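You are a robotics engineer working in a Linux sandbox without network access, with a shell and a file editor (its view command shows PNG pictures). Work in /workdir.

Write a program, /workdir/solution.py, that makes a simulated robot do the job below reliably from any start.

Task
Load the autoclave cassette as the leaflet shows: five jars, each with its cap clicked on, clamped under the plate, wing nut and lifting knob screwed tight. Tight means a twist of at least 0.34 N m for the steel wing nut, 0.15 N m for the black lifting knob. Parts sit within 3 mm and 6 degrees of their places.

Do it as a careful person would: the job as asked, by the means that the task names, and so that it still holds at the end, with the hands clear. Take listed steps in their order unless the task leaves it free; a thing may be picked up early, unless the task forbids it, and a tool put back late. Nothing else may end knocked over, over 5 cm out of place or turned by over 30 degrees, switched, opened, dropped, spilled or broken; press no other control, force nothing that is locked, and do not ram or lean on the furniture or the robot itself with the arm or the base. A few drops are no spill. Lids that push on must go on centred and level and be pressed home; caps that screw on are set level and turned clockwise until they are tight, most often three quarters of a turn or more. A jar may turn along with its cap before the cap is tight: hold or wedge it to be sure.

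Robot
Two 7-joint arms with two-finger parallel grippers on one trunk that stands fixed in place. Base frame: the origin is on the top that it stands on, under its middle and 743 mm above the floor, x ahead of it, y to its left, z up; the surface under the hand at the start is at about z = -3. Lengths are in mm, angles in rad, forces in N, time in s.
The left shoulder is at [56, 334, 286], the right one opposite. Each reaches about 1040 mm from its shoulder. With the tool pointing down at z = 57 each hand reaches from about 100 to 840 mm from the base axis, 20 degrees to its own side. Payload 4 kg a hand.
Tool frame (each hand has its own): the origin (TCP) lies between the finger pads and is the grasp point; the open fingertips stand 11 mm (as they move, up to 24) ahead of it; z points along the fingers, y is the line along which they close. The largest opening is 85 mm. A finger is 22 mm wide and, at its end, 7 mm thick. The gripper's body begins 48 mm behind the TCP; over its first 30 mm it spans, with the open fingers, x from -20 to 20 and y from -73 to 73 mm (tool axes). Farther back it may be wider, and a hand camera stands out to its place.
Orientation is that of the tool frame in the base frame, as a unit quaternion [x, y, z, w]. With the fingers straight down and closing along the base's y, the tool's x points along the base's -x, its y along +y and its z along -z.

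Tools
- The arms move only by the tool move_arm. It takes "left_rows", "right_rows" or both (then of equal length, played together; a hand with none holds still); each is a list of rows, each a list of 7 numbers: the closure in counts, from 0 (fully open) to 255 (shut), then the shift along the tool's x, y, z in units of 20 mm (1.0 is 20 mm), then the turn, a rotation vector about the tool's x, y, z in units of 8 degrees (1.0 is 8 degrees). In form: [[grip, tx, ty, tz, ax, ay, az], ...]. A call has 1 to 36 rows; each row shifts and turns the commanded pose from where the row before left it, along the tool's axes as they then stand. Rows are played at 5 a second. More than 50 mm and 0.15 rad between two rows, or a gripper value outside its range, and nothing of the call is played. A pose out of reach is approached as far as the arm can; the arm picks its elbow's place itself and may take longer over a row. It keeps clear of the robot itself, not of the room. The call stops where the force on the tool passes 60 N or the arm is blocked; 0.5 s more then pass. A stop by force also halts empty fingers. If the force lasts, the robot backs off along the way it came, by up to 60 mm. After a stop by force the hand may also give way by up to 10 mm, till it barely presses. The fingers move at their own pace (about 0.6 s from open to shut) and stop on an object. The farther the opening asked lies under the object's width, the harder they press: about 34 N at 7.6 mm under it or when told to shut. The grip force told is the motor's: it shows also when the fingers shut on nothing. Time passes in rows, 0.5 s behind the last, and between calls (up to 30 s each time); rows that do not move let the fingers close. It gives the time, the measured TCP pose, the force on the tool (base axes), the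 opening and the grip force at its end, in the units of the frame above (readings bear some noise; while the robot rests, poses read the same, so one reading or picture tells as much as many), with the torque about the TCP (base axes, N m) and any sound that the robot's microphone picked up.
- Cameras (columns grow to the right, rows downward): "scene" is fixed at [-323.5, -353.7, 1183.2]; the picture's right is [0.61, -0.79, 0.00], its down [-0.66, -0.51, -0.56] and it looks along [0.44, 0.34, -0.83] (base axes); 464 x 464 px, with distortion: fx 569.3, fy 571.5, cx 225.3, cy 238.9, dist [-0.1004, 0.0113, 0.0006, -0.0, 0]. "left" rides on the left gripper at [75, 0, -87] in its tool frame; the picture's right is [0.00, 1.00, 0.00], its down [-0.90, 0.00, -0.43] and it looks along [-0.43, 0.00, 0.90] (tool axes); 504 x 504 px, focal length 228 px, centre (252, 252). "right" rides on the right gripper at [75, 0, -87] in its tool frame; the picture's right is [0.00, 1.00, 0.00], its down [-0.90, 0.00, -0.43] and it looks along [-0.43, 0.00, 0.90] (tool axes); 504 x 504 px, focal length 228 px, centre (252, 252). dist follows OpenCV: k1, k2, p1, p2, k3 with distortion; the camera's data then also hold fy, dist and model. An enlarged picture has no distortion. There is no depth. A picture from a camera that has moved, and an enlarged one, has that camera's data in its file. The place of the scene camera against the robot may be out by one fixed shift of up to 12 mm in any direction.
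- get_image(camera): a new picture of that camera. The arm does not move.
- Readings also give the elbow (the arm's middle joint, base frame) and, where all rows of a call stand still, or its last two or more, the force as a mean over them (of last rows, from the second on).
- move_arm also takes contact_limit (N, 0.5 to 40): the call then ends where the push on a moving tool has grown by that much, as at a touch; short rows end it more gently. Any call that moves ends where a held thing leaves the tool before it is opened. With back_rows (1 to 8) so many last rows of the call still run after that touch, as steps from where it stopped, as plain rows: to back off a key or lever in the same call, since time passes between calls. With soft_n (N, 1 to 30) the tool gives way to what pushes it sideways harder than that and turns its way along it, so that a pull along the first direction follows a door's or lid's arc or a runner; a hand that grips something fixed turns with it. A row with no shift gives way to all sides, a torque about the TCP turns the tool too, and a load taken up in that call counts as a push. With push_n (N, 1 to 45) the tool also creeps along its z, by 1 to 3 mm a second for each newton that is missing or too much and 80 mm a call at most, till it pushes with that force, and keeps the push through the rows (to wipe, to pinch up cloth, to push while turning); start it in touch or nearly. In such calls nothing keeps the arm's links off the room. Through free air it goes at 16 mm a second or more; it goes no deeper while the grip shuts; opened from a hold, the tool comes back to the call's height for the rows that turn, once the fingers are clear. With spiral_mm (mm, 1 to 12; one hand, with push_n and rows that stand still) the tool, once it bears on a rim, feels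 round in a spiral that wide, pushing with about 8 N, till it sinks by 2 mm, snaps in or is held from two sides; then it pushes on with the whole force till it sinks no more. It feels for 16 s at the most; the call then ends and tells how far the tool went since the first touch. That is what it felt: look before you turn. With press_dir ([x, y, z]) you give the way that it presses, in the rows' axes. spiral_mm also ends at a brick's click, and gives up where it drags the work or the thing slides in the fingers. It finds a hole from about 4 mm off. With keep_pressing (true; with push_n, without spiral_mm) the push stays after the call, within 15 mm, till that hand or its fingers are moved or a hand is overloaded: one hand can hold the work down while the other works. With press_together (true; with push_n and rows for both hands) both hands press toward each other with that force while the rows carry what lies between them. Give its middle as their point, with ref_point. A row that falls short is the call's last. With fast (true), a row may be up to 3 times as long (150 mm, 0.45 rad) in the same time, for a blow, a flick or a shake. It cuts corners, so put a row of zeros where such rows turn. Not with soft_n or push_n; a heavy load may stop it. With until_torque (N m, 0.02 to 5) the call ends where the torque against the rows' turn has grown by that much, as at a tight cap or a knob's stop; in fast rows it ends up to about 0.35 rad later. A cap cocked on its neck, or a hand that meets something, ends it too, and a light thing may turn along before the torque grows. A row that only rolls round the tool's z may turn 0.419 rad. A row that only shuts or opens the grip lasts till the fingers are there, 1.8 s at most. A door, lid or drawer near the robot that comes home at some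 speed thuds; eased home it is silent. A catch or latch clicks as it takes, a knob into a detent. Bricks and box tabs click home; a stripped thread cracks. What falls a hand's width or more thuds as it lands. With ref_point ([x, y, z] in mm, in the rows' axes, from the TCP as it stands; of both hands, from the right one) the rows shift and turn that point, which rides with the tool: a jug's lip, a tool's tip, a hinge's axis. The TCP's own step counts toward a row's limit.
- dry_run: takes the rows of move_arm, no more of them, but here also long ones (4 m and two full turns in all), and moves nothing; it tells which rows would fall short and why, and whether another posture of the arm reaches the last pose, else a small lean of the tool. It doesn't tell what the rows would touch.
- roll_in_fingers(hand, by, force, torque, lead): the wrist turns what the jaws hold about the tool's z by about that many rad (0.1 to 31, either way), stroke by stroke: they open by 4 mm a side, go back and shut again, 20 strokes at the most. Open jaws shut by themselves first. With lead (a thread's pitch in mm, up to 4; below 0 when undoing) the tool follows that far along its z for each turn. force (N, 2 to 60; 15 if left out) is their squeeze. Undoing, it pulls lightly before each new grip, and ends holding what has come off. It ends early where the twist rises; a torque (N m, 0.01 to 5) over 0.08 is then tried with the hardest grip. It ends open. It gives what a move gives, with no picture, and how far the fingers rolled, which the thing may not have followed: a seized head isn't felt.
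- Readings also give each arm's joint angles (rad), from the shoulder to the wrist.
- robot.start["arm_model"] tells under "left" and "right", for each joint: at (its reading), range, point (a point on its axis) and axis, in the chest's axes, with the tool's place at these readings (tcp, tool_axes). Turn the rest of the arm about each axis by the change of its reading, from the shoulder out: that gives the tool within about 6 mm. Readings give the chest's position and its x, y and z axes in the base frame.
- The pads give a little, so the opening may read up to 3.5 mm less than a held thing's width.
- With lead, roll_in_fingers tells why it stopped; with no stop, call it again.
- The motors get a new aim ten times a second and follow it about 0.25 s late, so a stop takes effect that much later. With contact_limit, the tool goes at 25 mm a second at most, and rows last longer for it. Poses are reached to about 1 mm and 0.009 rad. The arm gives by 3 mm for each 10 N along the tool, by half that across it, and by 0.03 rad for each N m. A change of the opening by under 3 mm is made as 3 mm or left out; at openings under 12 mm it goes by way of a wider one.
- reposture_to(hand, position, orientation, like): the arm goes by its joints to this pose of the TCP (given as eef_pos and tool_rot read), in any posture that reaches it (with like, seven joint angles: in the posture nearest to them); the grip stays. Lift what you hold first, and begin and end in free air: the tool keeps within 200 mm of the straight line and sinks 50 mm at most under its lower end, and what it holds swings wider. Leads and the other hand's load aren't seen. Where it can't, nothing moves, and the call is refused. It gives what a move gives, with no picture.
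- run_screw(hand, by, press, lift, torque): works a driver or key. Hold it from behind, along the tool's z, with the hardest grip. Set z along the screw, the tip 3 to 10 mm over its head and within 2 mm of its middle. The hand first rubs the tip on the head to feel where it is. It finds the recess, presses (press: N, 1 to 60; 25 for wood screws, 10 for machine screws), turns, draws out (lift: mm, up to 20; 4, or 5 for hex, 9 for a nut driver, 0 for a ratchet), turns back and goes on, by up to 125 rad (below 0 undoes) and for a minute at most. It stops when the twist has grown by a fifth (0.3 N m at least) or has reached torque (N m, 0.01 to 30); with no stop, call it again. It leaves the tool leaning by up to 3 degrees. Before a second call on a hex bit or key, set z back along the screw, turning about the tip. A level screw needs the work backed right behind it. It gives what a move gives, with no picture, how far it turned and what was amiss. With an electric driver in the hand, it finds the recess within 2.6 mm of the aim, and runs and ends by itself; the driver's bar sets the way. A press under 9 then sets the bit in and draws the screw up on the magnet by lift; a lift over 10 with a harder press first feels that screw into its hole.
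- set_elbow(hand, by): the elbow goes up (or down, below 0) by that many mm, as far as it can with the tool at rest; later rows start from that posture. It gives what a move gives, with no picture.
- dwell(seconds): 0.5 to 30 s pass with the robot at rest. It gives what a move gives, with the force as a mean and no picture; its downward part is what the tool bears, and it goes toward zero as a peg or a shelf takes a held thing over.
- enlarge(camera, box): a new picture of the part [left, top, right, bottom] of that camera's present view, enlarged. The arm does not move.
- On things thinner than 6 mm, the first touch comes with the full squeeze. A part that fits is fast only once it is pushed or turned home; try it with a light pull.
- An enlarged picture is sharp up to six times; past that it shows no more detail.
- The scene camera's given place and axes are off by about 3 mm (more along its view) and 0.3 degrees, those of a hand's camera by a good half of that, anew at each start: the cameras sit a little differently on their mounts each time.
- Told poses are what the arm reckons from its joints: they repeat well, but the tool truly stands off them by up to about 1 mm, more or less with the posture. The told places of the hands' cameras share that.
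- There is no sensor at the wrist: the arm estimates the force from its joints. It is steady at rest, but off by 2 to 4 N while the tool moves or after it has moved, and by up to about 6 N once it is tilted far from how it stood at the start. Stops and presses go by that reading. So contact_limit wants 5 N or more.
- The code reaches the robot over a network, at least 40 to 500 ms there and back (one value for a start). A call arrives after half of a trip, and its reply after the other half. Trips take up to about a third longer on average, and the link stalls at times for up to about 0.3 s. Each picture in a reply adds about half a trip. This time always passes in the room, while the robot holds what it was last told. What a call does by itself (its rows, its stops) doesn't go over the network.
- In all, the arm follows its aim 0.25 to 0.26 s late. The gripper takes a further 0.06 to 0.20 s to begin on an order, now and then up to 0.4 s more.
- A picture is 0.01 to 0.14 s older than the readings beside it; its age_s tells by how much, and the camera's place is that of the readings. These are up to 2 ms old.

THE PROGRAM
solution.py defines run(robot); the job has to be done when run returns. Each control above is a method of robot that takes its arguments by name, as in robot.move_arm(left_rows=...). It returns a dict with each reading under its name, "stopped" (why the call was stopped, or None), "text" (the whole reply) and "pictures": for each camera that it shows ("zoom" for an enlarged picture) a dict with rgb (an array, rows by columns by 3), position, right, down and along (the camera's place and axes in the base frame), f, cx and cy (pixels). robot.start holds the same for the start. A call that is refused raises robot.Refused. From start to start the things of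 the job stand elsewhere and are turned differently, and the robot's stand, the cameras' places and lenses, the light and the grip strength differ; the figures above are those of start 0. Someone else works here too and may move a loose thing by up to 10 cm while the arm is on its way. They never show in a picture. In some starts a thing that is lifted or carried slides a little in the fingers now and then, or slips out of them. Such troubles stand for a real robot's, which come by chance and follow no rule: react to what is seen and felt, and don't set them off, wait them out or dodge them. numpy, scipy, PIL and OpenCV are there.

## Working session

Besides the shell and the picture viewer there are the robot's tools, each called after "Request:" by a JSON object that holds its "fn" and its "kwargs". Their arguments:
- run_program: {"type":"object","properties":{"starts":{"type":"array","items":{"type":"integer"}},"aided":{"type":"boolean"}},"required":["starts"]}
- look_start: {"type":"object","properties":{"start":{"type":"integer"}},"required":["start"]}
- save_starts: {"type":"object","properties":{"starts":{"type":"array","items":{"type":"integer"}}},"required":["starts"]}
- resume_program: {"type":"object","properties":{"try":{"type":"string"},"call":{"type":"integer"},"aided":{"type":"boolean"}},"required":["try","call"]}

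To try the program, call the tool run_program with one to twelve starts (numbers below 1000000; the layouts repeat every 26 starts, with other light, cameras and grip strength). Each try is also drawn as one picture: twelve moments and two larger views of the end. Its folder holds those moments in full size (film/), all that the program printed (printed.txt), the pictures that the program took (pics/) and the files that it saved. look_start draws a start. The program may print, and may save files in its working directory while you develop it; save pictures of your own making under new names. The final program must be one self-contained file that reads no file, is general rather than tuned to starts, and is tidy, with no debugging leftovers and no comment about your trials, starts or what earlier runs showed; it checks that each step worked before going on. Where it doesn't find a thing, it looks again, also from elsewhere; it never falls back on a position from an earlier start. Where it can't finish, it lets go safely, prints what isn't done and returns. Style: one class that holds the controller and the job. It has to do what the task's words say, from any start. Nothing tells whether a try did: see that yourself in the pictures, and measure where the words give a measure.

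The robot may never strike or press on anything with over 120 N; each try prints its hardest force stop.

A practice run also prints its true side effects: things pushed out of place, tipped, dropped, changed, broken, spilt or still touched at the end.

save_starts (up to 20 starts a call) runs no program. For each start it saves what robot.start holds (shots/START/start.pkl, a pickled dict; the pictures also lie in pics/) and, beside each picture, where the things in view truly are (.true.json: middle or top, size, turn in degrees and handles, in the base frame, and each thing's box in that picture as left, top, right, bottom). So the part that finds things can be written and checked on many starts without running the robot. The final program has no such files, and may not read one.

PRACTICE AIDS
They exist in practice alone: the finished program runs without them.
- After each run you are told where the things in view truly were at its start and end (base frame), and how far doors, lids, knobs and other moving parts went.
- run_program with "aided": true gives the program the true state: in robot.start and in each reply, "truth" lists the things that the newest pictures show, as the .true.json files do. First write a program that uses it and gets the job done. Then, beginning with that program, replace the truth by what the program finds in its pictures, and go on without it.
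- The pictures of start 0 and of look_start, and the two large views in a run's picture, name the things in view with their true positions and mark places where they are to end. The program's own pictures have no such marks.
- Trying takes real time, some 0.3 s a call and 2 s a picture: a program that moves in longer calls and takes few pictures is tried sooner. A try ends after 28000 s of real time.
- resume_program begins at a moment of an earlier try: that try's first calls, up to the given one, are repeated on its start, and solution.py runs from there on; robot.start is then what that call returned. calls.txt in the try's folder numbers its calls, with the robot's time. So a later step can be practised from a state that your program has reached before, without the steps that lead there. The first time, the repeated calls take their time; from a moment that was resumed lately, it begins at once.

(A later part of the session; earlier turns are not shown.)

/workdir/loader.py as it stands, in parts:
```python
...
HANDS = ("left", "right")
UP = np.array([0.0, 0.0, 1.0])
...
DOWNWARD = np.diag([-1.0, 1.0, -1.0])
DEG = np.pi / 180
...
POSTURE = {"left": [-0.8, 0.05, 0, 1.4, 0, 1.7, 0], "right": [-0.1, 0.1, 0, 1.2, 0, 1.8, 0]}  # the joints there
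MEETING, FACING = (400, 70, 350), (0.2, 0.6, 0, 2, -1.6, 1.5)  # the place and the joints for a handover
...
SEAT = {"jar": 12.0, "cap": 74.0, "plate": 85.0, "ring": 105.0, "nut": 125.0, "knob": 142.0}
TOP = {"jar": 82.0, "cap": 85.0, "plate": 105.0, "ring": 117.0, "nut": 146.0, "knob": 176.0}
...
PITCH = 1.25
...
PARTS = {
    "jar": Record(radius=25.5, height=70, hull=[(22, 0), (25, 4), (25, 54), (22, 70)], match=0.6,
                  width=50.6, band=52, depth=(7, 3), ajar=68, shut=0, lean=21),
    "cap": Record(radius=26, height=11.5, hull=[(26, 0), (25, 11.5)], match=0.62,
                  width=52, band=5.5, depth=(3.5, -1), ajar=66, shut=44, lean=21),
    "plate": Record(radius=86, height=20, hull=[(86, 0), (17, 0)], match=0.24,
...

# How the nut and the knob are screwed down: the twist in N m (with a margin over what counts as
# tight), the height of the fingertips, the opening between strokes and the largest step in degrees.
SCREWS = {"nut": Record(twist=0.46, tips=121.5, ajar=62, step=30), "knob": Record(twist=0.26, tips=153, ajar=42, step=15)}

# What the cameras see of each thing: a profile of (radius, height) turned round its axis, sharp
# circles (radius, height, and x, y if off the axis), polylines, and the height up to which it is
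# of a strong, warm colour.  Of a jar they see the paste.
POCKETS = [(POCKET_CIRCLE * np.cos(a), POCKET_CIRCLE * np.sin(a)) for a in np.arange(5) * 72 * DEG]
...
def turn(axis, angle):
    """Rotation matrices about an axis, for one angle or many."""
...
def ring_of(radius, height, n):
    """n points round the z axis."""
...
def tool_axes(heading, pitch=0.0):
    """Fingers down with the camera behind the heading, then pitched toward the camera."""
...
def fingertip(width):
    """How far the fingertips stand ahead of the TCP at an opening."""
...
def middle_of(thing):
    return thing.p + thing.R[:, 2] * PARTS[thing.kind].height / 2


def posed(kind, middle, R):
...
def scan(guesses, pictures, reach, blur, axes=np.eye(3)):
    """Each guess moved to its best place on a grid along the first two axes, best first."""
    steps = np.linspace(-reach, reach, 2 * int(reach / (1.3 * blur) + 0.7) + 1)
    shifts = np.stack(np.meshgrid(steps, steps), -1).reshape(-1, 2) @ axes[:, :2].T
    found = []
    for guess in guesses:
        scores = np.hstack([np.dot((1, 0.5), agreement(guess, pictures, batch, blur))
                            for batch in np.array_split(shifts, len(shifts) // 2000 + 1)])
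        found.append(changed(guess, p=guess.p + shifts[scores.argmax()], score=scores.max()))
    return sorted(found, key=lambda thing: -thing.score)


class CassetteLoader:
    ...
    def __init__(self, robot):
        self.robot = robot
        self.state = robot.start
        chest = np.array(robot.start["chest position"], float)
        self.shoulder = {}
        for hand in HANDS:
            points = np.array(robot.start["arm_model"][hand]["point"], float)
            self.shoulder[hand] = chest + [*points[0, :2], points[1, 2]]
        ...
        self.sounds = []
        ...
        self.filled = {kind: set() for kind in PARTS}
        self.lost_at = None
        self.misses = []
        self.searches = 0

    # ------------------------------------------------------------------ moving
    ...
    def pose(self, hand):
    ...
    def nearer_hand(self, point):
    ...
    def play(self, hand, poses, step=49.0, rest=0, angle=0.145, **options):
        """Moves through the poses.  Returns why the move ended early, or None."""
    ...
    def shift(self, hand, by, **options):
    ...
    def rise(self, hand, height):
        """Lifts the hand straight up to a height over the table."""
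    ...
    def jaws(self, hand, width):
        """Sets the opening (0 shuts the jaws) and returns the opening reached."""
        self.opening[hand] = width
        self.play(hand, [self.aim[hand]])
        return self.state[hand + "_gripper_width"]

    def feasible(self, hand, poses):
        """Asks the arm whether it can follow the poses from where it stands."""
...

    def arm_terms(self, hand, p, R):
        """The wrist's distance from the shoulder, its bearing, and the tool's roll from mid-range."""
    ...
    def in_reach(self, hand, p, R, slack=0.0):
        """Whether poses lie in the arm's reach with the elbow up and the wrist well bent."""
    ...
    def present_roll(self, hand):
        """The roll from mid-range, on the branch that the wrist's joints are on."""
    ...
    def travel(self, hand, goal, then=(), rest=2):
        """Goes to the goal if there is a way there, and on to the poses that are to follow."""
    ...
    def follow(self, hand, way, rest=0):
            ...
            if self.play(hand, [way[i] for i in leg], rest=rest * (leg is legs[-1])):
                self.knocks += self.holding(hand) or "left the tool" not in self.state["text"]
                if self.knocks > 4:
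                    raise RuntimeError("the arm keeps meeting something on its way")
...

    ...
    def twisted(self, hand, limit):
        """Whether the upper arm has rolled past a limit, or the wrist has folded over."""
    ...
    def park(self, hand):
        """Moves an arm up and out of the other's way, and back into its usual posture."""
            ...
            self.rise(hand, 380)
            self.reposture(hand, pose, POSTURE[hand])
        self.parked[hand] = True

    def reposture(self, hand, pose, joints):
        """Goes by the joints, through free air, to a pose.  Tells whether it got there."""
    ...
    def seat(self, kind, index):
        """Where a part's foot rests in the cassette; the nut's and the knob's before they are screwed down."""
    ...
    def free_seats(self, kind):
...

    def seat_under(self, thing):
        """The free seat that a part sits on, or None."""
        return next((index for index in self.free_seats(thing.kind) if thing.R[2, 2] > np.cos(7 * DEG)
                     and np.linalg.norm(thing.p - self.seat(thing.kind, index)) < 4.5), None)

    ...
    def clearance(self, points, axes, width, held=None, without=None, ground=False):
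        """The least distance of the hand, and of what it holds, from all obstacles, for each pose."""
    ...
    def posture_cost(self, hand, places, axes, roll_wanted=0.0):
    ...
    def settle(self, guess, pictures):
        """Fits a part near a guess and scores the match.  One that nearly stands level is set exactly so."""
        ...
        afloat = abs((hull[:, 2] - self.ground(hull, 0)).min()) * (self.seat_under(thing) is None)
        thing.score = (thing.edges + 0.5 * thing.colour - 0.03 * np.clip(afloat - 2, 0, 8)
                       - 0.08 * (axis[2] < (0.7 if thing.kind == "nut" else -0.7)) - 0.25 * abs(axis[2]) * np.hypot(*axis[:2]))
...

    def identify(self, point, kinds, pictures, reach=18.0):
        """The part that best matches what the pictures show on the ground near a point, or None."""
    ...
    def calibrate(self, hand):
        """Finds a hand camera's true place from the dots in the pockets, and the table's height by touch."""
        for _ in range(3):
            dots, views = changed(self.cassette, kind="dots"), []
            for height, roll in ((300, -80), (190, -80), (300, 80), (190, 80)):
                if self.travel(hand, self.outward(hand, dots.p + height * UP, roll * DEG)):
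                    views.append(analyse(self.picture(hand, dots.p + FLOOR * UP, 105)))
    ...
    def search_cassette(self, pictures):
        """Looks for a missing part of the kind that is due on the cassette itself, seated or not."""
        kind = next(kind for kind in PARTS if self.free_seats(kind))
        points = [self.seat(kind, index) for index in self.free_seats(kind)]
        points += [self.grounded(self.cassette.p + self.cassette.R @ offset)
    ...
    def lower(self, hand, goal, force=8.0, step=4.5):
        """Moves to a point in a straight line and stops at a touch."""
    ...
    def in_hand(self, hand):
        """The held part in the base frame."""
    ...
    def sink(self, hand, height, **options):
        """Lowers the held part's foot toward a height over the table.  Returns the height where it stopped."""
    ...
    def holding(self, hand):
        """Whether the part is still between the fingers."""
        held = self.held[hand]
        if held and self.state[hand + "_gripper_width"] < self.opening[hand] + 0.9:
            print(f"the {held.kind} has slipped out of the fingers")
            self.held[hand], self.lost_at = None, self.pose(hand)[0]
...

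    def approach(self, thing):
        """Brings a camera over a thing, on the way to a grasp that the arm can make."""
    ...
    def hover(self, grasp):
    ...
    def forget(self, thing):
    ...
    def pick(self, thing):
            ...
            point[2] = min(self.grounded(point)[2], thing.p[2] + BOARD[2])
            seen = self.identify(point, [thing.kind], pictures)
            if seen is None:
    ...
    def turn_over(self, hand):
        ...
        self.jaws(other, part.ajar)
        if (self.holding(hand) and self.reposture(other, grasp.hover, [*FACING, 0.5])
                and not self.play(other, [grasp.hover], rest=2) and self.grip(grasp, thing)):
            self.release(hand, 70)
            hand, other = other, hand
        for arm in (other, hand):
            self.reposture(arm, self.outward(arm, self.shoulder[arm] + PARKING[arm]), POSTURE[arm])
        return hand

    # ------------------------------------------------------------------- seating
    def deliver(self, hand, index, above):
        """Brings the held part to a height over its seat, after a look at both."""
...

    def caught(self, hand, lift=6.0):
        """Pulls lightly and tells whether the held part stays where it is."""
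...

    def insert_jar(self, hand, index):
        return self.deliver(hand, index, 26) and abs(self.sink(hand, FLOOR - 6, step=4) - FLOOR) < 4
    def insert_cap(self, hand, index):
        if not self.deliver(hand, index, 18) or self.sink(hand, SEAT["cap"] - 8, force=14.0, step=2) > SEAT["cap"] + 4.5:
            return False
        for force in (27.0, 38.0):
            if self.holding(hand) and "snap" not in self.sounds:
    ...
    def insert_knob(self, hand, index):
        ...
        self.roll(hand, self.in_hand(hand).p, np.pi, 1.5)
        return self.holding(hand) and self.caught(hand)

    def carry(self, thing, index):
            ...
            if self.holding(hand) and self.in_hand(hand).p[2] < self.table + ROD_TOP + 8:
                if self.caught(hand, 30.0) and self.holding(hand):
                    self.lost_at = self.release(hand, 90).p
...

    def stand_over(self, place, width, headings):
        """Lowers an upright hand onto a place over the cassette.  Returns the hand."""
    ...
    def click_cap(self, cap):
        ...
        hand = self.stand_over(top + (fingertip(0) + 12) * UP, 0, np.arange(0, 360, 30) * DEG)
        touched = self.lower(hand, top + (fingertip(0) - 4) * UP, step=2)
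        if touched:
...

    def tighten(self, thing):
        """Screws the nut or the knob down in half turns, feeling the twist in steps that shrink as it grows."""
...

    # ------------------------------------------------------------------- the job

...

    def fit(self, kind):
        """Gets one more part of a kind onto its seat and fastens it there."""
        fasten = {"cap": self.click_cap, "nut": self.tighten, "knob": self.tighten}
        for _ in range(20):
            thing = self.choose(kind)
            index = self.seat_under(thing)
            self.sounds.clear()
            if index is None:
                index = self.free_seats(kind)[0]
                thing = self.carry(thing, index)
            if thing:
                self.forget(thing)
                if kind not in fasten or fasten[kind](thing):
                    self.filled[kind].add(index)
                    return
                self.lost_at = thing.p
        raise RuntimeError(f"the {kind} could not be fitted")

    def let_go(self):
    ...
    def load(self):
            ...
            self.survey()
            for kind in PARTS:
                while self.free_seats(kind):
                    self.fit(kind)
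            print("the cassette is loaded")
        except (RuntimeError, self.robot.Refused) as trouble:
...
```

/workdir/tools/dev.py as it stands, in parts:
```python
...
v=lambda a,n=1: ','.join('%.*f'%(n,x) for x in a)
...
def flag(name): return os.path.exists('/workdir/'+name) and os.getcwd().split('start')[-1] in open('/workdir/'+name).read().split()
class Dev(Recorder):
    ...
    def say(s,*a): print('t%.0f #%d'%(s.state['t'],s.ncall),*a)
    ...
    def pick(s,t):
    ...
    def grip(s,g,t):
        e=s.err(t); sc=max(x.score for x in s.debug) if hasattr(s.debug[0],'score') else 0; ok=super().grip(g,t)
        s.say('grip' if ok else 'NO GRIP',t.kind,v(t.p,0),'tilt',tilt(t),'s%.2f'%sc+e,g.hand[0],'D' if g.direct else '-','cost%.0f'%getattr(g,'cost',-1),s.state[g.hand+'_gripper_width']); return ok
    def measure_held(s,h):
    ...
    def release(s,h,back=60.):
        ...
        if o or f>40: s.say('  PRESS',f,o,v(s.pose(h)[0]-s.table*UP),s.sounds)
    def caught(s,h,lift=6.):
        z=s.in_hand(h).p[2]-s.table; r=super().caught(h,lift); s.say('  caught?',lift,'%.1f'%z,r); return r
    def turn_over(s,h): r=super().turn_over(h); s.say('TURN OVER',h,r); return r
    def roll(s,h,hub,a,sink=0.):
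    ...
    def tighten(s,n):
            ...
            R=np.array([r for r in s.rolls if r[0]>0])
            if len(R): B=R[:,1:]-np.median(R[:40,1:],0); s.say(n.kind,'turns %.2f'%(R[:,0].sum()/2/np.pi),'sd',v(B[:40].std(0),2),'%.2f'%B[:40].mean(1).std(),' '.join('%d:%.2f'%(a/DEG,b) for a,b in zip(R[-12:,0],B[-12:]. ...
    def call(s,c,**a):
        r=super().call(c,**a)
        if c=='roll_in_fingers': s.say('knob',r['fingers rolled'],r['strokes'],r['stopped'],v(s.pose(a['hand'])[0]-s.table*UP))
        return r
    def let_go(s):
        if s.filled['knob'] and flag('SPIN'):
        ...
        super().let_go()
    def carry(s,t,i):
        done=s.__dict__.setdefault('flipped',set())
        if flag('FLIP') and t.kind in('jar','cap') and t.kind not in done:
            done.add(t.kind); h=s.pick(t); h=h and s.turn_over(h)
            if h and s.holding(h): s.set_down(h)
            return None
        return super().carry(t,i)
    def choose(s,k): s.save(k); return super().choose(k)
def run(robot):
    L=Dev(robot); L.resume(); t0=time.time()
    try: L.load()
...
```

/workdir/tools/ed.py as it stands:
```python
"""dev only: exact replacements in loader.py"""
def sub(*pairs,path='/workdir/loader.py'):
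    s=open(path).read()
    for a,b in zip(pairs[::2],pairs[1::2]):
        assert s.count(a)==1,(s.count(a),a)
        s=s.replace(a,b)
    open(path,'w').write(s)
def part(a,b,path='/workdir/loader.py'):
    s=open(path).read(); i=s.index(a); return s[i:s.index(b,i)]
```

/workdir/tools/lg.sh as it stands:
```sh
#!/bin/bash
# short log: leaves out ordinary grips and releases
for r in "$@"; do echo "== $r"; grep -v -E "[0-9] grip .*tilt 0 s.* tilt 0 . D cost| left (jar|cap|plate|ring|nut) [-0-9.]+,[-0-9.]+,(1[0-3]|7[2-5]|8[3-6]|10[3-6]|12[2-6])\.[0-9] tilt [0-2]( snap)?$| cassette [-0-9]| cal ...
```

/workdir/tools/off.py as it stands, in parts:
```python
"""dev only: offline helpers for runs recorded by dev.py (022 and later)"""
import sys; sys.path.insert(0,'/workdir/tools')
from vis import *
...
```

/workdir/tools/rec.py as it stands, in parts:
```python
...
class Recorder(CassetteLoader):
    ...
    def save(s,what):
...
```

```bash
cd /workdir && cp loader.py /tmp/loader_v4.py && cat > /tmp/e.py <<'E'
import sys,re; sys.path.insert(0,'/workdir/tools')
from ed import *
sub(part('        self.opening[hand] = width\n        self.play(hand, [self.aim[hand]])','    def feasible'),
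'''        self.opening[hand] = reached = width
        for _ in range(4):
            self.play(hand, [self.aim[hand]])
            before, reached = reached, self.state[hand + "_gripper_width"]
            if min(abs(reached - before), abs(reached - width)) < 1.5:
                break
        return reached

''',
'''        if held and self.state[hand + "_gripper_width"] < self.opening[hand] + 0.9:
''','''        if held and "left the tool" in self.state["text"]:
            self.jaws(hand, self.opening[hand])
        if held and (self.state[hand + "_gripper_width"] < self.opening[hand] + 0.9
                     or self.state[hand + "_finger_force"] < 1.2):
''',
'''                self.knocks += self.holding(hand) or "left the tool" not in self.state["text"]
                if self.knocks > 4:''','''                self.knocks += "left the tool" not in self.state["text"]
                if self.knocks > 2:''',
'''            self.reposture(hand, pose, POSTURE[hand])
        self.parked''','''            for _ in range(3):
                if not self.reposture(hand, pose, POSTURE[hand]) or not self.twisted(hand, 0.8):
                    break
        self.parked''',
'''        return next((index for index in self.free_seats(thing.kind) if thing.R[2, 2] > np.cos(7 * DEG)
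                     and np.linalg.norm(thing.p - self.seat(thing.kind, index)) < 4.5), None)''',
'''        play = (4.5, 4.5, 13 if thing.kind in SCREWS else 4.5)
        return next((index for index in self.free_seats(thing.kind) if thing.R[2, 2] > np.cos(7 * DEG)
                     and np.linalg.norm((thing.p - self.seat(thing.kind, index)) / play) < 1), None)''',
part('        thing.score = (thing.edges','        return thing'),
'''        unusual = axis[2] < (0.7 if thing.kind in ("ring", "nut") else -0.7)
        thing.score = (thing.edges + 0.5 * thing.colour - 0.03 * np.clip(afloat - 2, 0, 8)
                       - unusual * (0.2 if thing.kind == "ring" else 0.08) - 0.25 * abs(axis[2]) * np.hypot(*axis[:2]))
''',
'''def identify(self, point, kinds, pictures, reach=18.0):''','''def identify(self, point, kinds, pictures, reach=18.0, expected=()):''',
'''        found = []
        for kind in kinds if views else ():''','''        found = [self.settle(guess, views) for guess in expected if views]
        for kind in kinds if views else ():''',
'''self.identify(point, [thing.kind], pictures)''','''self.identify(point, [thing.kind], pictures, expected=[thing])''',
'''        self.lost_at = None
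        self.play(hand, [(self.aim[hand][0] + 10 * UP, grasp.pose[1]), (grasp.hover[0] + 10 * UP, grasp.pose[1])], 20)
        return hand if self.holding(hand) else None
''','''        if self.caught(hand, 10.0, 12.0):
            self.release(hand)
        elif self.holding(hand):
            self.lost_at = None
            self.play(hand, [(grasp.hover[0] + 10 * UP, grasp.pose[1])], 20)
        return hand if self.holding(hand) else None
''',
part('    def caught(self','    def insert_jar'),'',
'''    def approach(self''','''    def caught(self, hand, lift, force=8.0):
        """Pulls lightly and tells whether the held part stays where it is."""
        return self.lower(hand, self.aim[hand][0] + lift * UP, force, 2.5) is not None and self.holding(hand)

    def approach(self''',
'self.holding(hand) and self.caught(hand)','self.holding(hand) and self.caught(hand, 12.0)',
'if self.caught(hand, 30.0) and self.holding(hand):','if self.caught(hand, 30.0):',
part('        if (self.holding(hand) and self.reposture(other','            self.release(hand, 70)'),
'''        if (self.holding(hand) and self.reposture(other, (p - 170 * taking[:, 2], taking), [*FACING, 0.5])
                and not self.play(other, [grasp.hover], rest=2) and self.grip(grasp, thing)):
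''',
'''        for arm in (other, hand):
            self.reposture(''','''        for arm in (other, hand):
            self.shift(arm, -50 * self.aim[arm][1][:, 2])
        for arm in (other, hand):
            self.reposture(''',
part('    def stand_over(self','        touched = self.lower'),
'''    def stand_over(self, hand, place, width, headings):
        """Lowers an upright hand onto a place over the cassette, if it can get there."""
        above = np.r_[place[:2], self.table + 210]
        self.opening[hand] = width
        for R in sorted(tool_axes(headings), key=lambda R: abs(self.arm_terms(hand, place, R)[2] - 0.9)):
            clear = width or self.clearance(place[None], R[None], width)[0] > 3
            if clear and self.travel(hand, (above, R), [(place, R)]):
                return not self.play(hand, [(place, R)], step=4.5, contact_limit=8.0)
        return False

    def click_cap(self, cap):
        """Presses a cap that has not clicked yet with the shut fingertips.  Tells whether it is home."""
        if "snap" in self.sounds:
            return True
        top, hand = np.r_[cap.p[:2], self.table + TOP["cap"]], self.nearer_hand(cap.p)
        over = self.stand_over(hand, top + (fingertip(0) + 12) * UP, 0, np.arange(0, 360, 30) * DEG)
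''','touched = self.lower','touched = over and self.lower',
part('    def tighten(self','    # ------------------------------------------------------------------- the job'),
'''    def steady(self, hand):
        """Leans a shut hand on the plate's rim and leaves it pressing, so that the cassette cannot turn."""
        axes = tool_axes(np.arange(0, 360, 10) * DEG, -52 * DEG)
        places = self.cassette.p + ring_of(-70, 88.5, 36) - axes @ (11, 0, fingertip(0))
        room = self.clearance(places + 60 * UP, axes, 0)
        cost = self.posture_cost(hand, places, axes) + 0.01 * self.arm_terms(hand, places, axes)[0] - 0.3 * room
        self.opening[hand] = 0
        for i in sorted(np.flatnonzero(self.in_reach(hand, places, axes)), key=lambda i: cost[i]):
            if self.travel(hand, (places[i] + 25 * UP, axes[i]), [(places[i] - 8 * UP, axes[i])]):
                if self.lower(hand, places[i] - 10 * UP, step=3) and self.aim[hand][0][2] < places[i][2] + 5:
                    self.play(hand, [self.aim[hand]], rest=5, push_n=25.0, press_dir=(-UP @ axes[i]).tolist(),
                              keep_pressing=True)
                    self.parked[hand] = True
                    return

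    def screw_down(self, hand, place, kind):
        """Turns a nut or knob in half turns, feeling the twist in steps that shrink.  Tells whether it came tight."""
        screw, readings, twists, turned = SCREWS[kind], [], [0.0] * 3, 0.0
        left = self.present_roll(hand) + np.pi / 2
        while turned < screw.turns + 2.5 and abs(self.jaws(hand, 0) - PARTS[kind].width) < 4:
            while left > 1e-6:
                near = turned > screw.turns
                step = np.clip((screw.twist - max(twists[-2:])) * 75, 8, screw.step if near else 45) * DEG
                step = left if left < 1.3 * step else step
                readings.append(self.roll(hand, place, step, PITCH * step / (2 * np.pi)))
                twists.append(np.mean(readings[-1] - np.median(readings[:30], 0)))
                left, turned = left - step, turned + step / (2 * np.pi)
                if any(np.mean(twists[-n:]) > screw.twist + (0.12 if near else 0.3) / n ** 0.5 for n in screw.counts):
                    return True
            self.jaws(hand, screw.ajar)
            self.roll(hand, place, -np.pi, self.aim[hand][0][2] - place[2])
            left = np.pi
        return False

    def tighten(self, thing):
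        """Screws the nut or the knob down where it sits.  Tells whether it came tight."""
        screw, hand = SCREWS[thing.kind], self.nearer_hand(thing.p)
        helper = HANDS[hand == "left"]
        place = np.r_[thing.p[:2], self.table + screw.tips + fingertip(PARTS[thing.kind].width)]
        wings = np.arctan2(thing.R[1, 0], thing.R[0, 0]) + np.array([0, np.pi])
        if thing.kind == "nut":
            self.steady(helper)
        tight = self.stand_over(hand, place, screw.ajar, wings) and self.screw_down(hand, place, thing.kind)
        self.jaws(hand, screw.ajar)
        self.rise(hand, 280)
        if thing.kind == "nut":
            self.rise(helper, 140)
            self.park(hand)
        return tight

''',
part('# How the nut and the knob','# What the cameras see'),
'''# How the nut and the knob are screwed down: the twist in N m (with a margin over what counts as
# tight) and over how many readings it may be averaged, the turns that they run freely, the largest
# step after those in degrees, the height of the fingertips and the opening between strokes.
SCREWS = {"nut": Record(twist=0.46, counts=(2, 3), turns=5.8, step=25, tips=121.5, ajar=62),
          "knob": Record(twist=0.2, counts=(1, 2, 5), turns=4.6, step=6, tips=153, ajar=42)}

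''',
'''        if not self.deliver(hand, index, 18) or self.sink(hand, SEAT["cap"] - 8, force=14.0, step=2) > SEAT["cap"] + 4.5:
            return False
''','''        if not self.deliver(hand, index, 18):
            return False
        proud = self.sink(hand, SEAT["cap"] - 14, force=14.0, step=2) - SEAT["cap"]
        if not self.state["stopped"]:
            self.filled["jar"].remove(index)
            self.lost_at = self.seat("jar", index)
        if abs(proud + 2) > 6.5:
            return False
''',
'''        kind = next(kind for kind in PARTS if self.free_seats(kind))
''','''        kind = self.due()
''',
'''    def seat_under(self''','''    def due(self):
        """The kind of part that goes in next, or None."""
        return next((kind for kind in PARTS if self.free_seats(kind)), None)

    def seat_under(self''',
part('    def fit(self','    def let_go'),
'''    def fit(self, kind):
        """Tries to get one more part of a kind onto its seat and to fasten it there.  Tells whether it did."""
        fasten = {"cap": self.click_cap, "nut": self.tighten, "knob": self.tighten}
        thing = self.choose(kind)
        index = self.seat_under(thing)
        self.sounds.clear()
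        if index is None:
            index = self.free_seats(kind)[0]
            thing = self.carry(thing, index)
        if thing:
            self.forget(thing)
            if kind not in fasten or fasten[kind](thing):
                self.filled[kind].add(index)
                return True
            self.lost_at = thing.p
        return False

''',
'''            for kind in PARTS:
                while self.free_seats(kind):
                    self.fit(kind)
''','''            while self.due():
                if not any(self.fit(self.due()) for _ in range(16)):
                    raise RuntimeError(f"the {self.due()} could not be fitted")
''')
D='/workdir/tools/dev.py'
sub(part('    def let_go','    def carry',D),'',
part('    def caught','    def turn_over',D),'''    def caught(s,h,lift,force=8.):
        z=s.in_hand(h).p[2]-s.table; r=super().caught(h,lift,force)
        if lift==30 or r!=(lift==12): s.say('  caught?',lift,'%.1f'%z,r)
        return r
    def steady(s,h): super().steady(h); s.say('steady',h,s.parked[h],v(s.pose(h)[0]-s.cassette.p,0),s.state[h+'_wrist_force'])
''',
"s.state[g.hand+'_gripper_width']);","s.state[g.hand+'_gripper_width'],s.state[g.hand+'_finger_force']);",
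part("        r=super().call(c,**a)","    def let_go",D),'''        try: return super().call(c,**a)
        except s.robot.Refused as e: s.ncall-=1; s.say('REFUSED',c,e); raise
''',"np.median(R[:40,1:],0)","np.median(R[:30,1:],0)","v(B[:40].std(0),2),'%.2f'%B[:40].mean(1).std()","'%.2f'%B[:30].mean(1).std()","R[-12:,0],B[-12:]","R[-8:,0],B[-8:]",
"            return None\n        return super().carry(t,i)","            return None\n        if flag('QUIT') and s.filled['jar']: raise RuntimeError('quit')\n        return super().carry(t,i)",
"    def choose(s,k): s.save(k); return super().choose(k)","    def choose(s,k):\n        s.save(k); t=super().choose(k)\n        return min([x for x in s.things if x.kind==k],key=lambda x:x.R[2,2]+(x is not t)) if flag('FLIP') else t",path=D)
E
python3 /tmp/e.py; echo 34 > QUIT; echo /workdir/runs/025_start34/states/0085_jar.pkl > resume.txt; python3 -c "
import sys; sys.path.insert(0,'tools'); import dev"; ls runs/025_start34/states | head -2; ls runs/025_start32/states | tr '\n' ' '
```

```text
0085_jar.pkl
0119_jar.pkl
0087_jar.pkl 0107_jar.pkl 0127_jar.pkl 0147_jar.pkl 0167_jar.pkl 0188_cap.pkl 0213_cap.pkl 0245_cap.pkl 0269_cap.pkl 0294_cap.pkl 0323_plate.pkl 0386_ring.pkl 0401_ring.pkl 0430_nut.pkl 0448_nut.pkl 0709_nut.pkl 
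```

Request:
{"fn": "resume_program", "kwargs": {"try": "025_start34", "call": 85, "aided": true}}

```text
start 34: the program ran to its end; ended at 218 s after 66 calls; force stops 0; side effects: none; picture: runs/026_start34/film.png
truly, at the start (base frame, mm): steel cassette base middle [367.0, 79.0, 65.0], turned -87.0 degrees; squash paste jar middle [421.0, 501.0, 29.0], turned -59.0 degrees; squash paste jar middle [567.0, 129.0, 29.0], turned 4.0 degrees; squash paste jar middle [226.0, 229.0, 37.0], turned -87.0 degrees; squash paste jar middle [185.0, 104.0, 29.0], turned -133.0 degrees; squash paste jar middle [524.0, 286.0, 29.0], turned 63.0 degrees; clamping plate middle [413.0, -205.0, 12.0], turned -78.0 degrees; red buffer ring middle [334.0, -48.0, 0.0], turned 109.0 degrees; gold press-on cap middle [548.0, 1.0, 0.0], turned -117.0 degrees; gold press-on cap middle [358.0, 283.0, 8.0], turned 45.0 degrees; gold press-on cap middle [142.0, 253.0, 0.0], turned 46.0 degrees; gold press-on cap middle [127.0, 469.0, 0.0], turned -81.0 degrees; gold press-on cap middle [218.0, 14.0, 0.0], turned -100.0 degrees; steel wing nut middle [127.0, -60.0, 5.0], turned -111.0 degrees; black lifting knob middle [243.0, -253.0, 16.0], turned 83.0 degrees; cassette leaflet middle [642.0, 396.0, 127.0], turned -86.0 degrees
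truly, at the end (base frame, mm): steel cassette base middle [367.0, 79.0, 65.0], turned -87.0 degrees; squash paste jar middle [418.0, 47.0, 41.0], turned -139.0 degrees; squash paste jar middle [567.0, 129.0, 29.0], turned 4.0 degrees; squash paste jar middle [226.0, 229.0, 37.0], turned -87.0 degrees; squash paste jar middle [185.0, 104.0, 29.0], turned -133.0 degrees; squash paste jar middle [524.0, 286.0, 29.0], turned 63.0 degrees; clamping plate middle [413.0, -205.0, 12.0], turned -78.0 degrees; red buffer ring middle [334.0, -48.0, 0.0], turned 109.0 degrees; gold press-on cap middle [548.0, 1.0, 0.0], turned -117.0 degrees; gold press-on cap middle [358.0, 283.0, 8.0], turned 45.0 degrees; gold press-on cap middle [142.0, 253.0, 0.0], turned 46.0 degrees; gold press-on cap middle [127.0, 469.0, 0.0], turned -81.0 degrees; gold press-on cap middle [218.0, 14.0, 0.0], turned -100.0 degrees; steel wing nut middle [127.0, -60.0, 5.0], turned -111.0 degrees; black lifting knob middle [243.0, -253.0, 16.0], turned 83.0 degrees; pink balsam middle [473.0, -521.0, 231.0], turned 93.0 degrees
```

```bash
cd /workdir && cut -c1-330 runs/026_start34/log.txt | head -40
```

```text
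t128 #98 grip jar 422,501,-6 tilt 0 s1.16 err 0.6,0.1,0.1 tilt 0 l D cost0 50.5 73.0
t148 #108   held 0.63,0.63,0.64,0.59,0.55,0.49 moved -0.1,-0.5,4.4 0deg err 0.6,-0.5,0.2 tilt 90 mine 90
t150 #109 REFUSED reposture_to it found no way there; nothing moved
t165 #115 TURN OVER left left
t177 #123   left jar 375.5,412.5,7.4 tilt 0
t192 #135 grip jar 376,412,2 tilt 0 s1.15 err 0.6,0.1,0.1 tilt 0 l D cost0 50.8 73.8
t209 #145   left jar 417.6,47.2,12.0 tilt 0
stopped, because quit; not fitted: 4 x jar, 5 x cap, 1 x plate, 1 x ring, 1 x nut, 1 x knob
end 217.7 real 120 cpu 4 mem 154
```

```bash
cd /workdir && cat > /tmp/e.py <<'E'
import sys,re; sys.path.insert(0,'/workdir/tools')
from ed import *
sub("h=s.pick(t); h=h and s.turn_over(h)\n",'''h=s.pick(t)
            def flip(h): f=posed(t.kind,middle_of(s.held[h]),s.held[h].R@DOWNWARD); s.held[h].p,s.held[h].R=f.p,f.R
            if h: flip(h); s.measure_held=lambda h:None; h=s.turn_over(h); del s.measure_held; s.held[h] and flip(h)
''',"if flag('QUIT') and s.filled['jar']: raise RuntimeError('quit')","if flag('QUIT') and s.filled['cap']: raise RuntimeError('quit')",path='/workdir/tools/dev.py')
E
python3 /tmp/e.py; echo 34 > FLIP; echo 34 > QUIT
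```

```text
(no output)
```

Request:
{"fn": "run_program", "kwargs": {"starts": [34,32,48], "aided": true}}

```text
start 34: the program ran to its end; ended at 523 s after 322 calls; force stops 0; side effects: none; picture: runs/027_start34/film.png
truly, at the start (base frame, mm): steel cassette base middle [367.0, 79.0, 65.0], turned -87.0 degrees; squash paste jar middle [421.0, 501.0, 29.0], turned -59.0 degrees; squash paste jar middle [567.0, 129.0, 29.0], turned 4.0 degrees; squash paste jar middle [226.0, 229.0, 37.0], turned -87.0 degrees; squash paste jar middle [185.0, 104.0, 29.0], turned -133.0 degrees; squash paste jar middle [524.0, 286.0, 29.0], turned 63.0 degrees; clamping plate middle [413.0, -205.0, 12.0], turned -78.0 degrees; red buffer ring middle [334.0, -48.0, 0.0], turned 109.0 degrees; gold press-on cap middle [548.0, 1.0, 0.0], turned -117.0 degrees; gold press-on cap middle [358.0, 283.0, 8.0], turned 45.0 degrees; gold press-on cap middle [142.0, 253.0, 0.0], turned 46.0 degrees; gold press-on cap middle [127.0, 469.0, 0.0], turned -81.0 degrees; gold press-on cap middle [218.0, 14.0, 0.0], turned -100.0 degrees; steel wing nut middle [127.0, -60.0, 5.0], turned -111.0 degrees; black lifting knob middle [243.0, -253.0, 16.0], turned 83.0 degrees; cassette leaflet middle [642.0, 396.0, 127.0], turned -86.0 degrees
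truly, at the end (base frame, mm): steel cassette base middle [367.0, 79.0, 65.0], turned -87.0 degrees; squash paste jar middle [419.0, 48.0, 41.0], turned -145.0 degrees; squash paste jar middle [346.0, 135.0, 41.0], turned 74.0 degrees; squash paste jar middle [353.0, 22.0, 41.0], turned -80.0 degrees; squash paste jar middle [414.0, 118.0, 41.0], turned -162.0 degrees; squash paste jar middle [308.0, 76.0, 41.0], turned 129.0 degrees; clamping plate middle [413.0, -205.0, 12.0], turned -78.0 degrees; red buffer ring middle [334.0, -48.0, 0.0], turned 109.0 degrees; gold press-on cap middle [419.0, 48.0, 74.0], turned 36.0 degrees; gold press-on cap middle [357.0, 283.0, 8.0], turned 44.0 degrees; gold press-on cap middle [142.0, 253.0, 0.0], turned 46.0 degrees; gold press-on cap middle [127.0, 469.0, 0.0], turned -81.0 degrees; gold press-on cap middle [218.0, 14.0, 0.0], turned -100.0 degrees; steel wing nut middle [127.0, -60.0, 5.0], turned -111.0 degrees; black lifting knob middle [243.0, -253.0, 16.0], turned 83.0 degrees; pink balsam middle [473.0, -521.0, 231.0], turned 93.0 degrees
truly, parts that move: radio volume knob turns from 0 (shut) to 270 (open) degrees: 0 at the start, 0 to 0 on the way, 0 at the end

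start 32: the program ran to its end; ended at 1153 s after 1032 calls; force stops 0; side effects: none; picture: runs/027_start32/film.png
truly, at the start (base frame, mm): steel cassette base middle [319.0, -17.0, 70.0], turned -89.0 degrees; squash paste jar middle [312.0, 145.0, 42.0], turned 112.0 degrees; squash paste jar middle [398.0, 265.0, 42.0], turned 102.0 degrees; squash paste jar middle [463.0, 124.0, 42.0], turned 86.0 degrees; squash paste jar middle [318.0, 325.0, 42.0], turned -170.0 degrees; squash paste jar middle [293.0, 222.0, 42.0], turned -93.0 degrees; clamping plate middle [383.0, -286.0, 17.0], turned -89.0 degrees; red buffer ring middle [314.0, -143.0, 5.0], turned 169.0 degrees; gold press-on cap middle [279.0, 411.0, 4.0], turned -145.0 degrees; gold press-on cap middle [159.0, 122.0, 9.0], turned 146.0 degrees; gold press-on cap middle [404.0, 451.0, 4.0], turned -76.0 degrees; gold press-on cap middle [39.0, 150.0, 4.0], turned -120.0 degrees; gold press-on cap middle [223.0, 311.0, 12.0], turned -134.0 degrees; steel wing nut middle [218.0, -141.0, 9.0], turned -171.0 degrees; black lifting knob middle [153.0, -121.0, 13.0], turned -159.0 degrees; cassette leaflet middle [614.0, 265.0, 131.0], turned -87.0 degrees
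truly, at the end (base frame, mm): steel cassette base middle [320.0, -17.0, 70.0], turned -136.0 degrees; squash paste jar middle [278.0, 27.0, 45.0], turned 139.0 degrees; squash paste jar middle [380.0, -28.0, 45.0], turned -30.0 degrees; squash paste jar middle [327.0, -77.0, 45.0], turned 70.0 degrees; squash paste jar middle [265.0, -43.0, 45.0], turned 95.0 degrees; clamping plate middle [320.0, -16.0, 94.0], turned -75.0 degrees; red buffer ring middle [320.0, -18.0, 110.0], turned 125.0 degrees; gold press-on cap middle [265.0, -43.0, 78.0], turned 109.0 degrees; gold press-on cap middle [327.0, -77.0, 78.0], turned 169.0 degrees; steel wing nut middle [320.0, -17.0, 126.0], turned -83.0 degrees; black lifting knob middle [320.0, -17.0, 151.0], turned 157.0 degrees; pink balsam middle [411.0, -626.0, 235.0], turned 91.0 degrees; red geranium middle [577.0, -619.0, 256.0], turned 91.0 degrees
truly, parts that move: radio volume knob turns from 0 (shut) to 270 (open) degrees: 0 at the start, 0 to 0 on the way, 0 at the end

start 48: the program ran to its end; ended at 1107 s after 791 calls; force stops 0; side effects: none; picture: runs/027_start48/film.png
truly, at the start (base frame, mm): steel cassette base middle [323.0, 91.0, 67.0], turned -92.0 degrees; squash paste jar middle [502.0, 545.0, 31.0], turned -105.0 degrees; squash paste jar middle [477.0, 337.0, 39.0], turned -94.0 degrees; squash paste jar middle [534.0, 71.0, 31.0], turned 15.0 degrees; squash paste jar middle [359.0, 259.0, 39.0], turned -162.0 degrees; squash paste jar middle [284.0, 450.0, 39.0], turned 56.0 degrees; clamping plate middle [348.0, -222.0, 14.0], turned 175.0 degrees; red buffer ring middle [219.0, -39.0, 10.0], turned 71.0 degrees; gold press-on cap middle [84.0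, 150.0, 2.0], turned -70.0 degrees; gold press-on cap middle [398.0, 352.0, 10.0], turned -45.0 degrees; gold press-on cap middle [354.0, 541.0, 2.0], turned -1.0 degrees; gold press-on cap middle [231.0, 347.0, 10.0], turned -36.0 degrees; gold press-on cap middle [269.0, 268.0, 10.0], turned -94.0 degrees; black lifting knob middle [90.0, -23.0, 10.0], turned -28.0 degrees; cassette leaflet middle [642.0, 380.0, 129.0], turned -93.0 degrees; paste jar board middle [366.0, 346.0, 0.0], turned -94.0 degrees
truly, at the end (base frame, mm): steel cassette base middle [322.0, 91.0, 67.0], turned -94.0 degrees; squash paste jar middle [368.0, 52.0, 43.0], turned 154.0 degrees; squash paste jar middle [263.0, 96.0, 43.0], turned 70.0 degrees; squash paste jar middle [300.0, 35.0, 43.0], turned -124.0 degrees; clamping plate middle [323.0, 91.0, 91.0], turned -163.0 degrees; red buffer ring middle [322.0, 92.0, 107.0], turned 92.0 degrees; gold press-on cap middle [368.0, 52.0, 76.0], turned -62.0 degrees; gold press-on cap middle [300.0, 35.0, 76.0], turned 139.0 degrees; steel wing nut middle [322.0, 91.0, 124.0], turned 165.0 degrees; black lifting knob middle [322.0, 91.0, 148.0], turned -142.0 degrees; pink balsam middle [373.0, -511.0, 233.0], turned 87.0 degrees; red geranium middle [539.0, -517.0, 254.0], turned 87.0 degrees; radio middle [120.0, -516.0, 242.0], turned 177.0 degrees; radio volume knob middle [71.0, -462.0, 202.0], turned to 0.0 degrees (shut 0.0, open 270.0)
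truly, parts that move: radio volume knob turns from 0 (shut) to 270 (open) degrees: 0 at the start, 0 to 0 on the way, 0 at the end
```

```bash
cd /workdir; tools/lg.sh 027_start34 027_start32 027_start48; grep -h "grip ring" runs/027*/log.txt
```

```text
== 027_start34
t110 #85 chart 0.73 0.85,0.90 k92:0.88 n:0.48 p:0.75 r:1.28 missing []
t150 #98 NO GRIP jar 421,501,-6T0 s1.16 err 0.0,0.0,0.2T0 l D cost0 67.5 0.0
t152 #99 NO PICK jar 421,501,-6
t157 #107 AROUND 421,501,29 k92:0.88 n:0.48 p:0.75 r:1.28 missing []
t187 #125   held 0.43,0.74,0.75,0.74,0.59,0.48 moved 1.4,-0.1,11.0 0deg err -0.3,0.2,-0.4T0 mine 0
t394 #253 grip cap 400,81,344T90 s1.29 err -148.5,86.1,343.6T0 l D cost-1 51.2 58.1
t397 #255   left cap 399.7,81.2,349.4T90
t413 #261 TURN OVER right left
t425 #269   left cap 375.6,409.7,20.4T180
t440 #281 grip cap 375,410,14T180 s1.07 err 0.4,-0.4,0.2T180 l - cost70 52.0 72.7
t471 #295 grip cap 401,59,344T91 s1.13 err -0.3,-0.1,-0.6T90 r D cost-1 52.0 72.6
t474 #297   left cap 400.4,59.3,349.7T91
t492 #303 TURN OVER left right
stopped, because quit; not fitted: 4 x cap, 1 x plate, 1 x ring, 1 x nut, 1 x knob
end 522.9 real 616 cpu 42 mem 201
== 027_start32
t91 #87 chart 0.71 0.71,0.89 c11:1.03 j:0.79 j:0.76 k91:0.80 n:0.54 p:0.73 r:1.24 missing []
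t310 #252   seat 0.51,0.51,0.70 1.7,-0.7,0.0
t366 #296 grip cap 160,123,4T10 s1.27 err 0.1,1.2,0.5T9 r D cost2 52.4 79.2
t449 #402   seat 0.30,0.31,0.52 -0.0,-0.1,-0.0
t477 #422 NO GRIP ring 313,-142,-2T0 s1.39 err -0.6,1.5,-0.7T0 l D cost7 42.5 0.1
t479 #423 NO PICK ring 313,-142,-2
t483 #431 AROUND 315,-142,4 k91:0.80 n:0.60 r:1.20 missing []
t496 #444 NO GRIP ring 314,-141,-2T0 s1.34 err -0.7,0.6,-0.6T0 l D cost7 42.5 0.1
t498 #445 NO PICK ring 314,-141,-2
t502 #453 AROUND 314,-141,4 k91:0.80 n:0.61 r:1.20 missing []
t515 #466 NO GRIP ring 315,-141,-2T0 s1.32 err -0.4,1.5,-0.7T0 l D cost7 41.5 0.0
t517 #467 NO PICK ring 315,-141,-2
t521 #475 AROUND 314,-142,4 k91:0.80 n:0.64 r:1.24 missing []
t537 #490   caught? 10.0 -0.0 True
t539 #492   left ring 314.8,-141.4,7.5T0
t539 #492 NO PICK ring 315,-142,-2
t544 #500 AROUND 315,-142,4 k91:0.80 n:0.66 r:1.26 missing []
t557 #513 NO GRIP ring 315,-142,-2T0 s1.36 err -0.1,1.7,-0.7T0 l D cost7 42.5 0.0
t559 #514 NO PICK ring 315,-142,-2
t563 #522 AROUND 315,-142,4 k91:0.80 n:0.63 r:1.25 missing []
t576 #535 NO GRIP ring 314,-143,-2T0 s1.35 err -0.7,1.2,-0.6T0 l D cost7 42.5 0.0
t578 #536 NO PICK ring 314,-143,-2
t582 #544 AROUND 314,-143,4 k91:0.80 n:0.63 r:1.29 missing []
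t625 #583 grip nut 218,-140,-2T0 s0.74 err 0.3,0.9,-0.0T0 l - cost34 18.0 80.3
t636 #591   left nut 168.7,-24.6,0.1T0
t685 #626 steady right True 15,-81,112 [-0.5, -0.5, 24.0]
t863 #763 nut turns 6.21 sd 0.05 25:-0.04 13:-0.02 25:0.23 17:0.35 8:0.44 8:0.49 8:0.54 8:0.55
t885 #781 grip knob 137,-126,12T89 s0.87 err -0.4,0.7,-0.8T90 l - cost72 27.6 81.0
t896 #789   left knob 223.2,-209.6,20.8T90
t908 #801 grip knob 224,-214,21T90 s0.98 err -0.7,0.9,-0.4T90 l - cost41 26.7 80.4
t922 #810   left knob 299.2,-197.8,8.2T0
t957 #836   left knob 318.3,-15.5,140.3T0
t1137 #1022 knob turns 4.99 sd 0.06 6:0.26 6:0.20 6:0.19 6:0.19 6:0.19 6:0.20 6:0.27 6:0.32
the cassette is loaded
end 1153.1 real 2134 cpu 50 mem 201
== 027_start48
t103 #84 chart 0.77 0.64,0.72 k88:0.80 n:0.60 p:0.81 r:1.28 missing []
t344 #245   seat 0.49,0.49,0.83 -0.9,-1.5,-0.0
t483 #342   seat 0.31,0.31,0.72 -0.3,0.7,0.0
t587 #406 steady right True -83,-0,112 [-3.4, -1.3, 25.1]
t790 #545 nut turns 6.24 sd 0.06 25:-0.11 20:0.05 25:0.26 14:0.19 14:0.25 16:0.43 8:0.50 8:0.67
t809 #559 grip knob 104,-32,10T89 s0.88 err -1.0,-0.7,-0.1T90 r - cost82 27.6 69.9
t822 #567   left knob 323.9,-129.5,21.5T90
t837 #579 grip knob 327,-128,18T90 s0.92 err 0.2,-1.0,0.1T90 r - cost38 26.8 70.0
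t856 #589   left knob 344.3,-90.4,7.2T0
t892 #613   left knob 322.4,90.9,140.6T0
t1098 #785 knob turns 4.87 sd 0.05 6:-0.07 5:-0.03 6:0.07 6:-0.01 6:0.04 6:0.14 6:0.10 6:0.57
the cassette is loaded
end 1107.0 real 2281 cpu 36 mem 201
t534 #487 grip ring 315,-142,-2 tilt 0 s1.33 err -0.1,1.3,-0.7 tilt 0 l D cost7 23.9 11.3
t594 #556 grip ring 404,-125,-2 tilt 0 s1.25 err -1.0,1.4,-0.7 tilt 0 l D cost3 23.9 11.6
t509 #359 grip ring 219,-39,4 tilt 0 s1.39 err 0.2,-0.1,0.2 tilt 0 l D cost0 25.6 23.4
```

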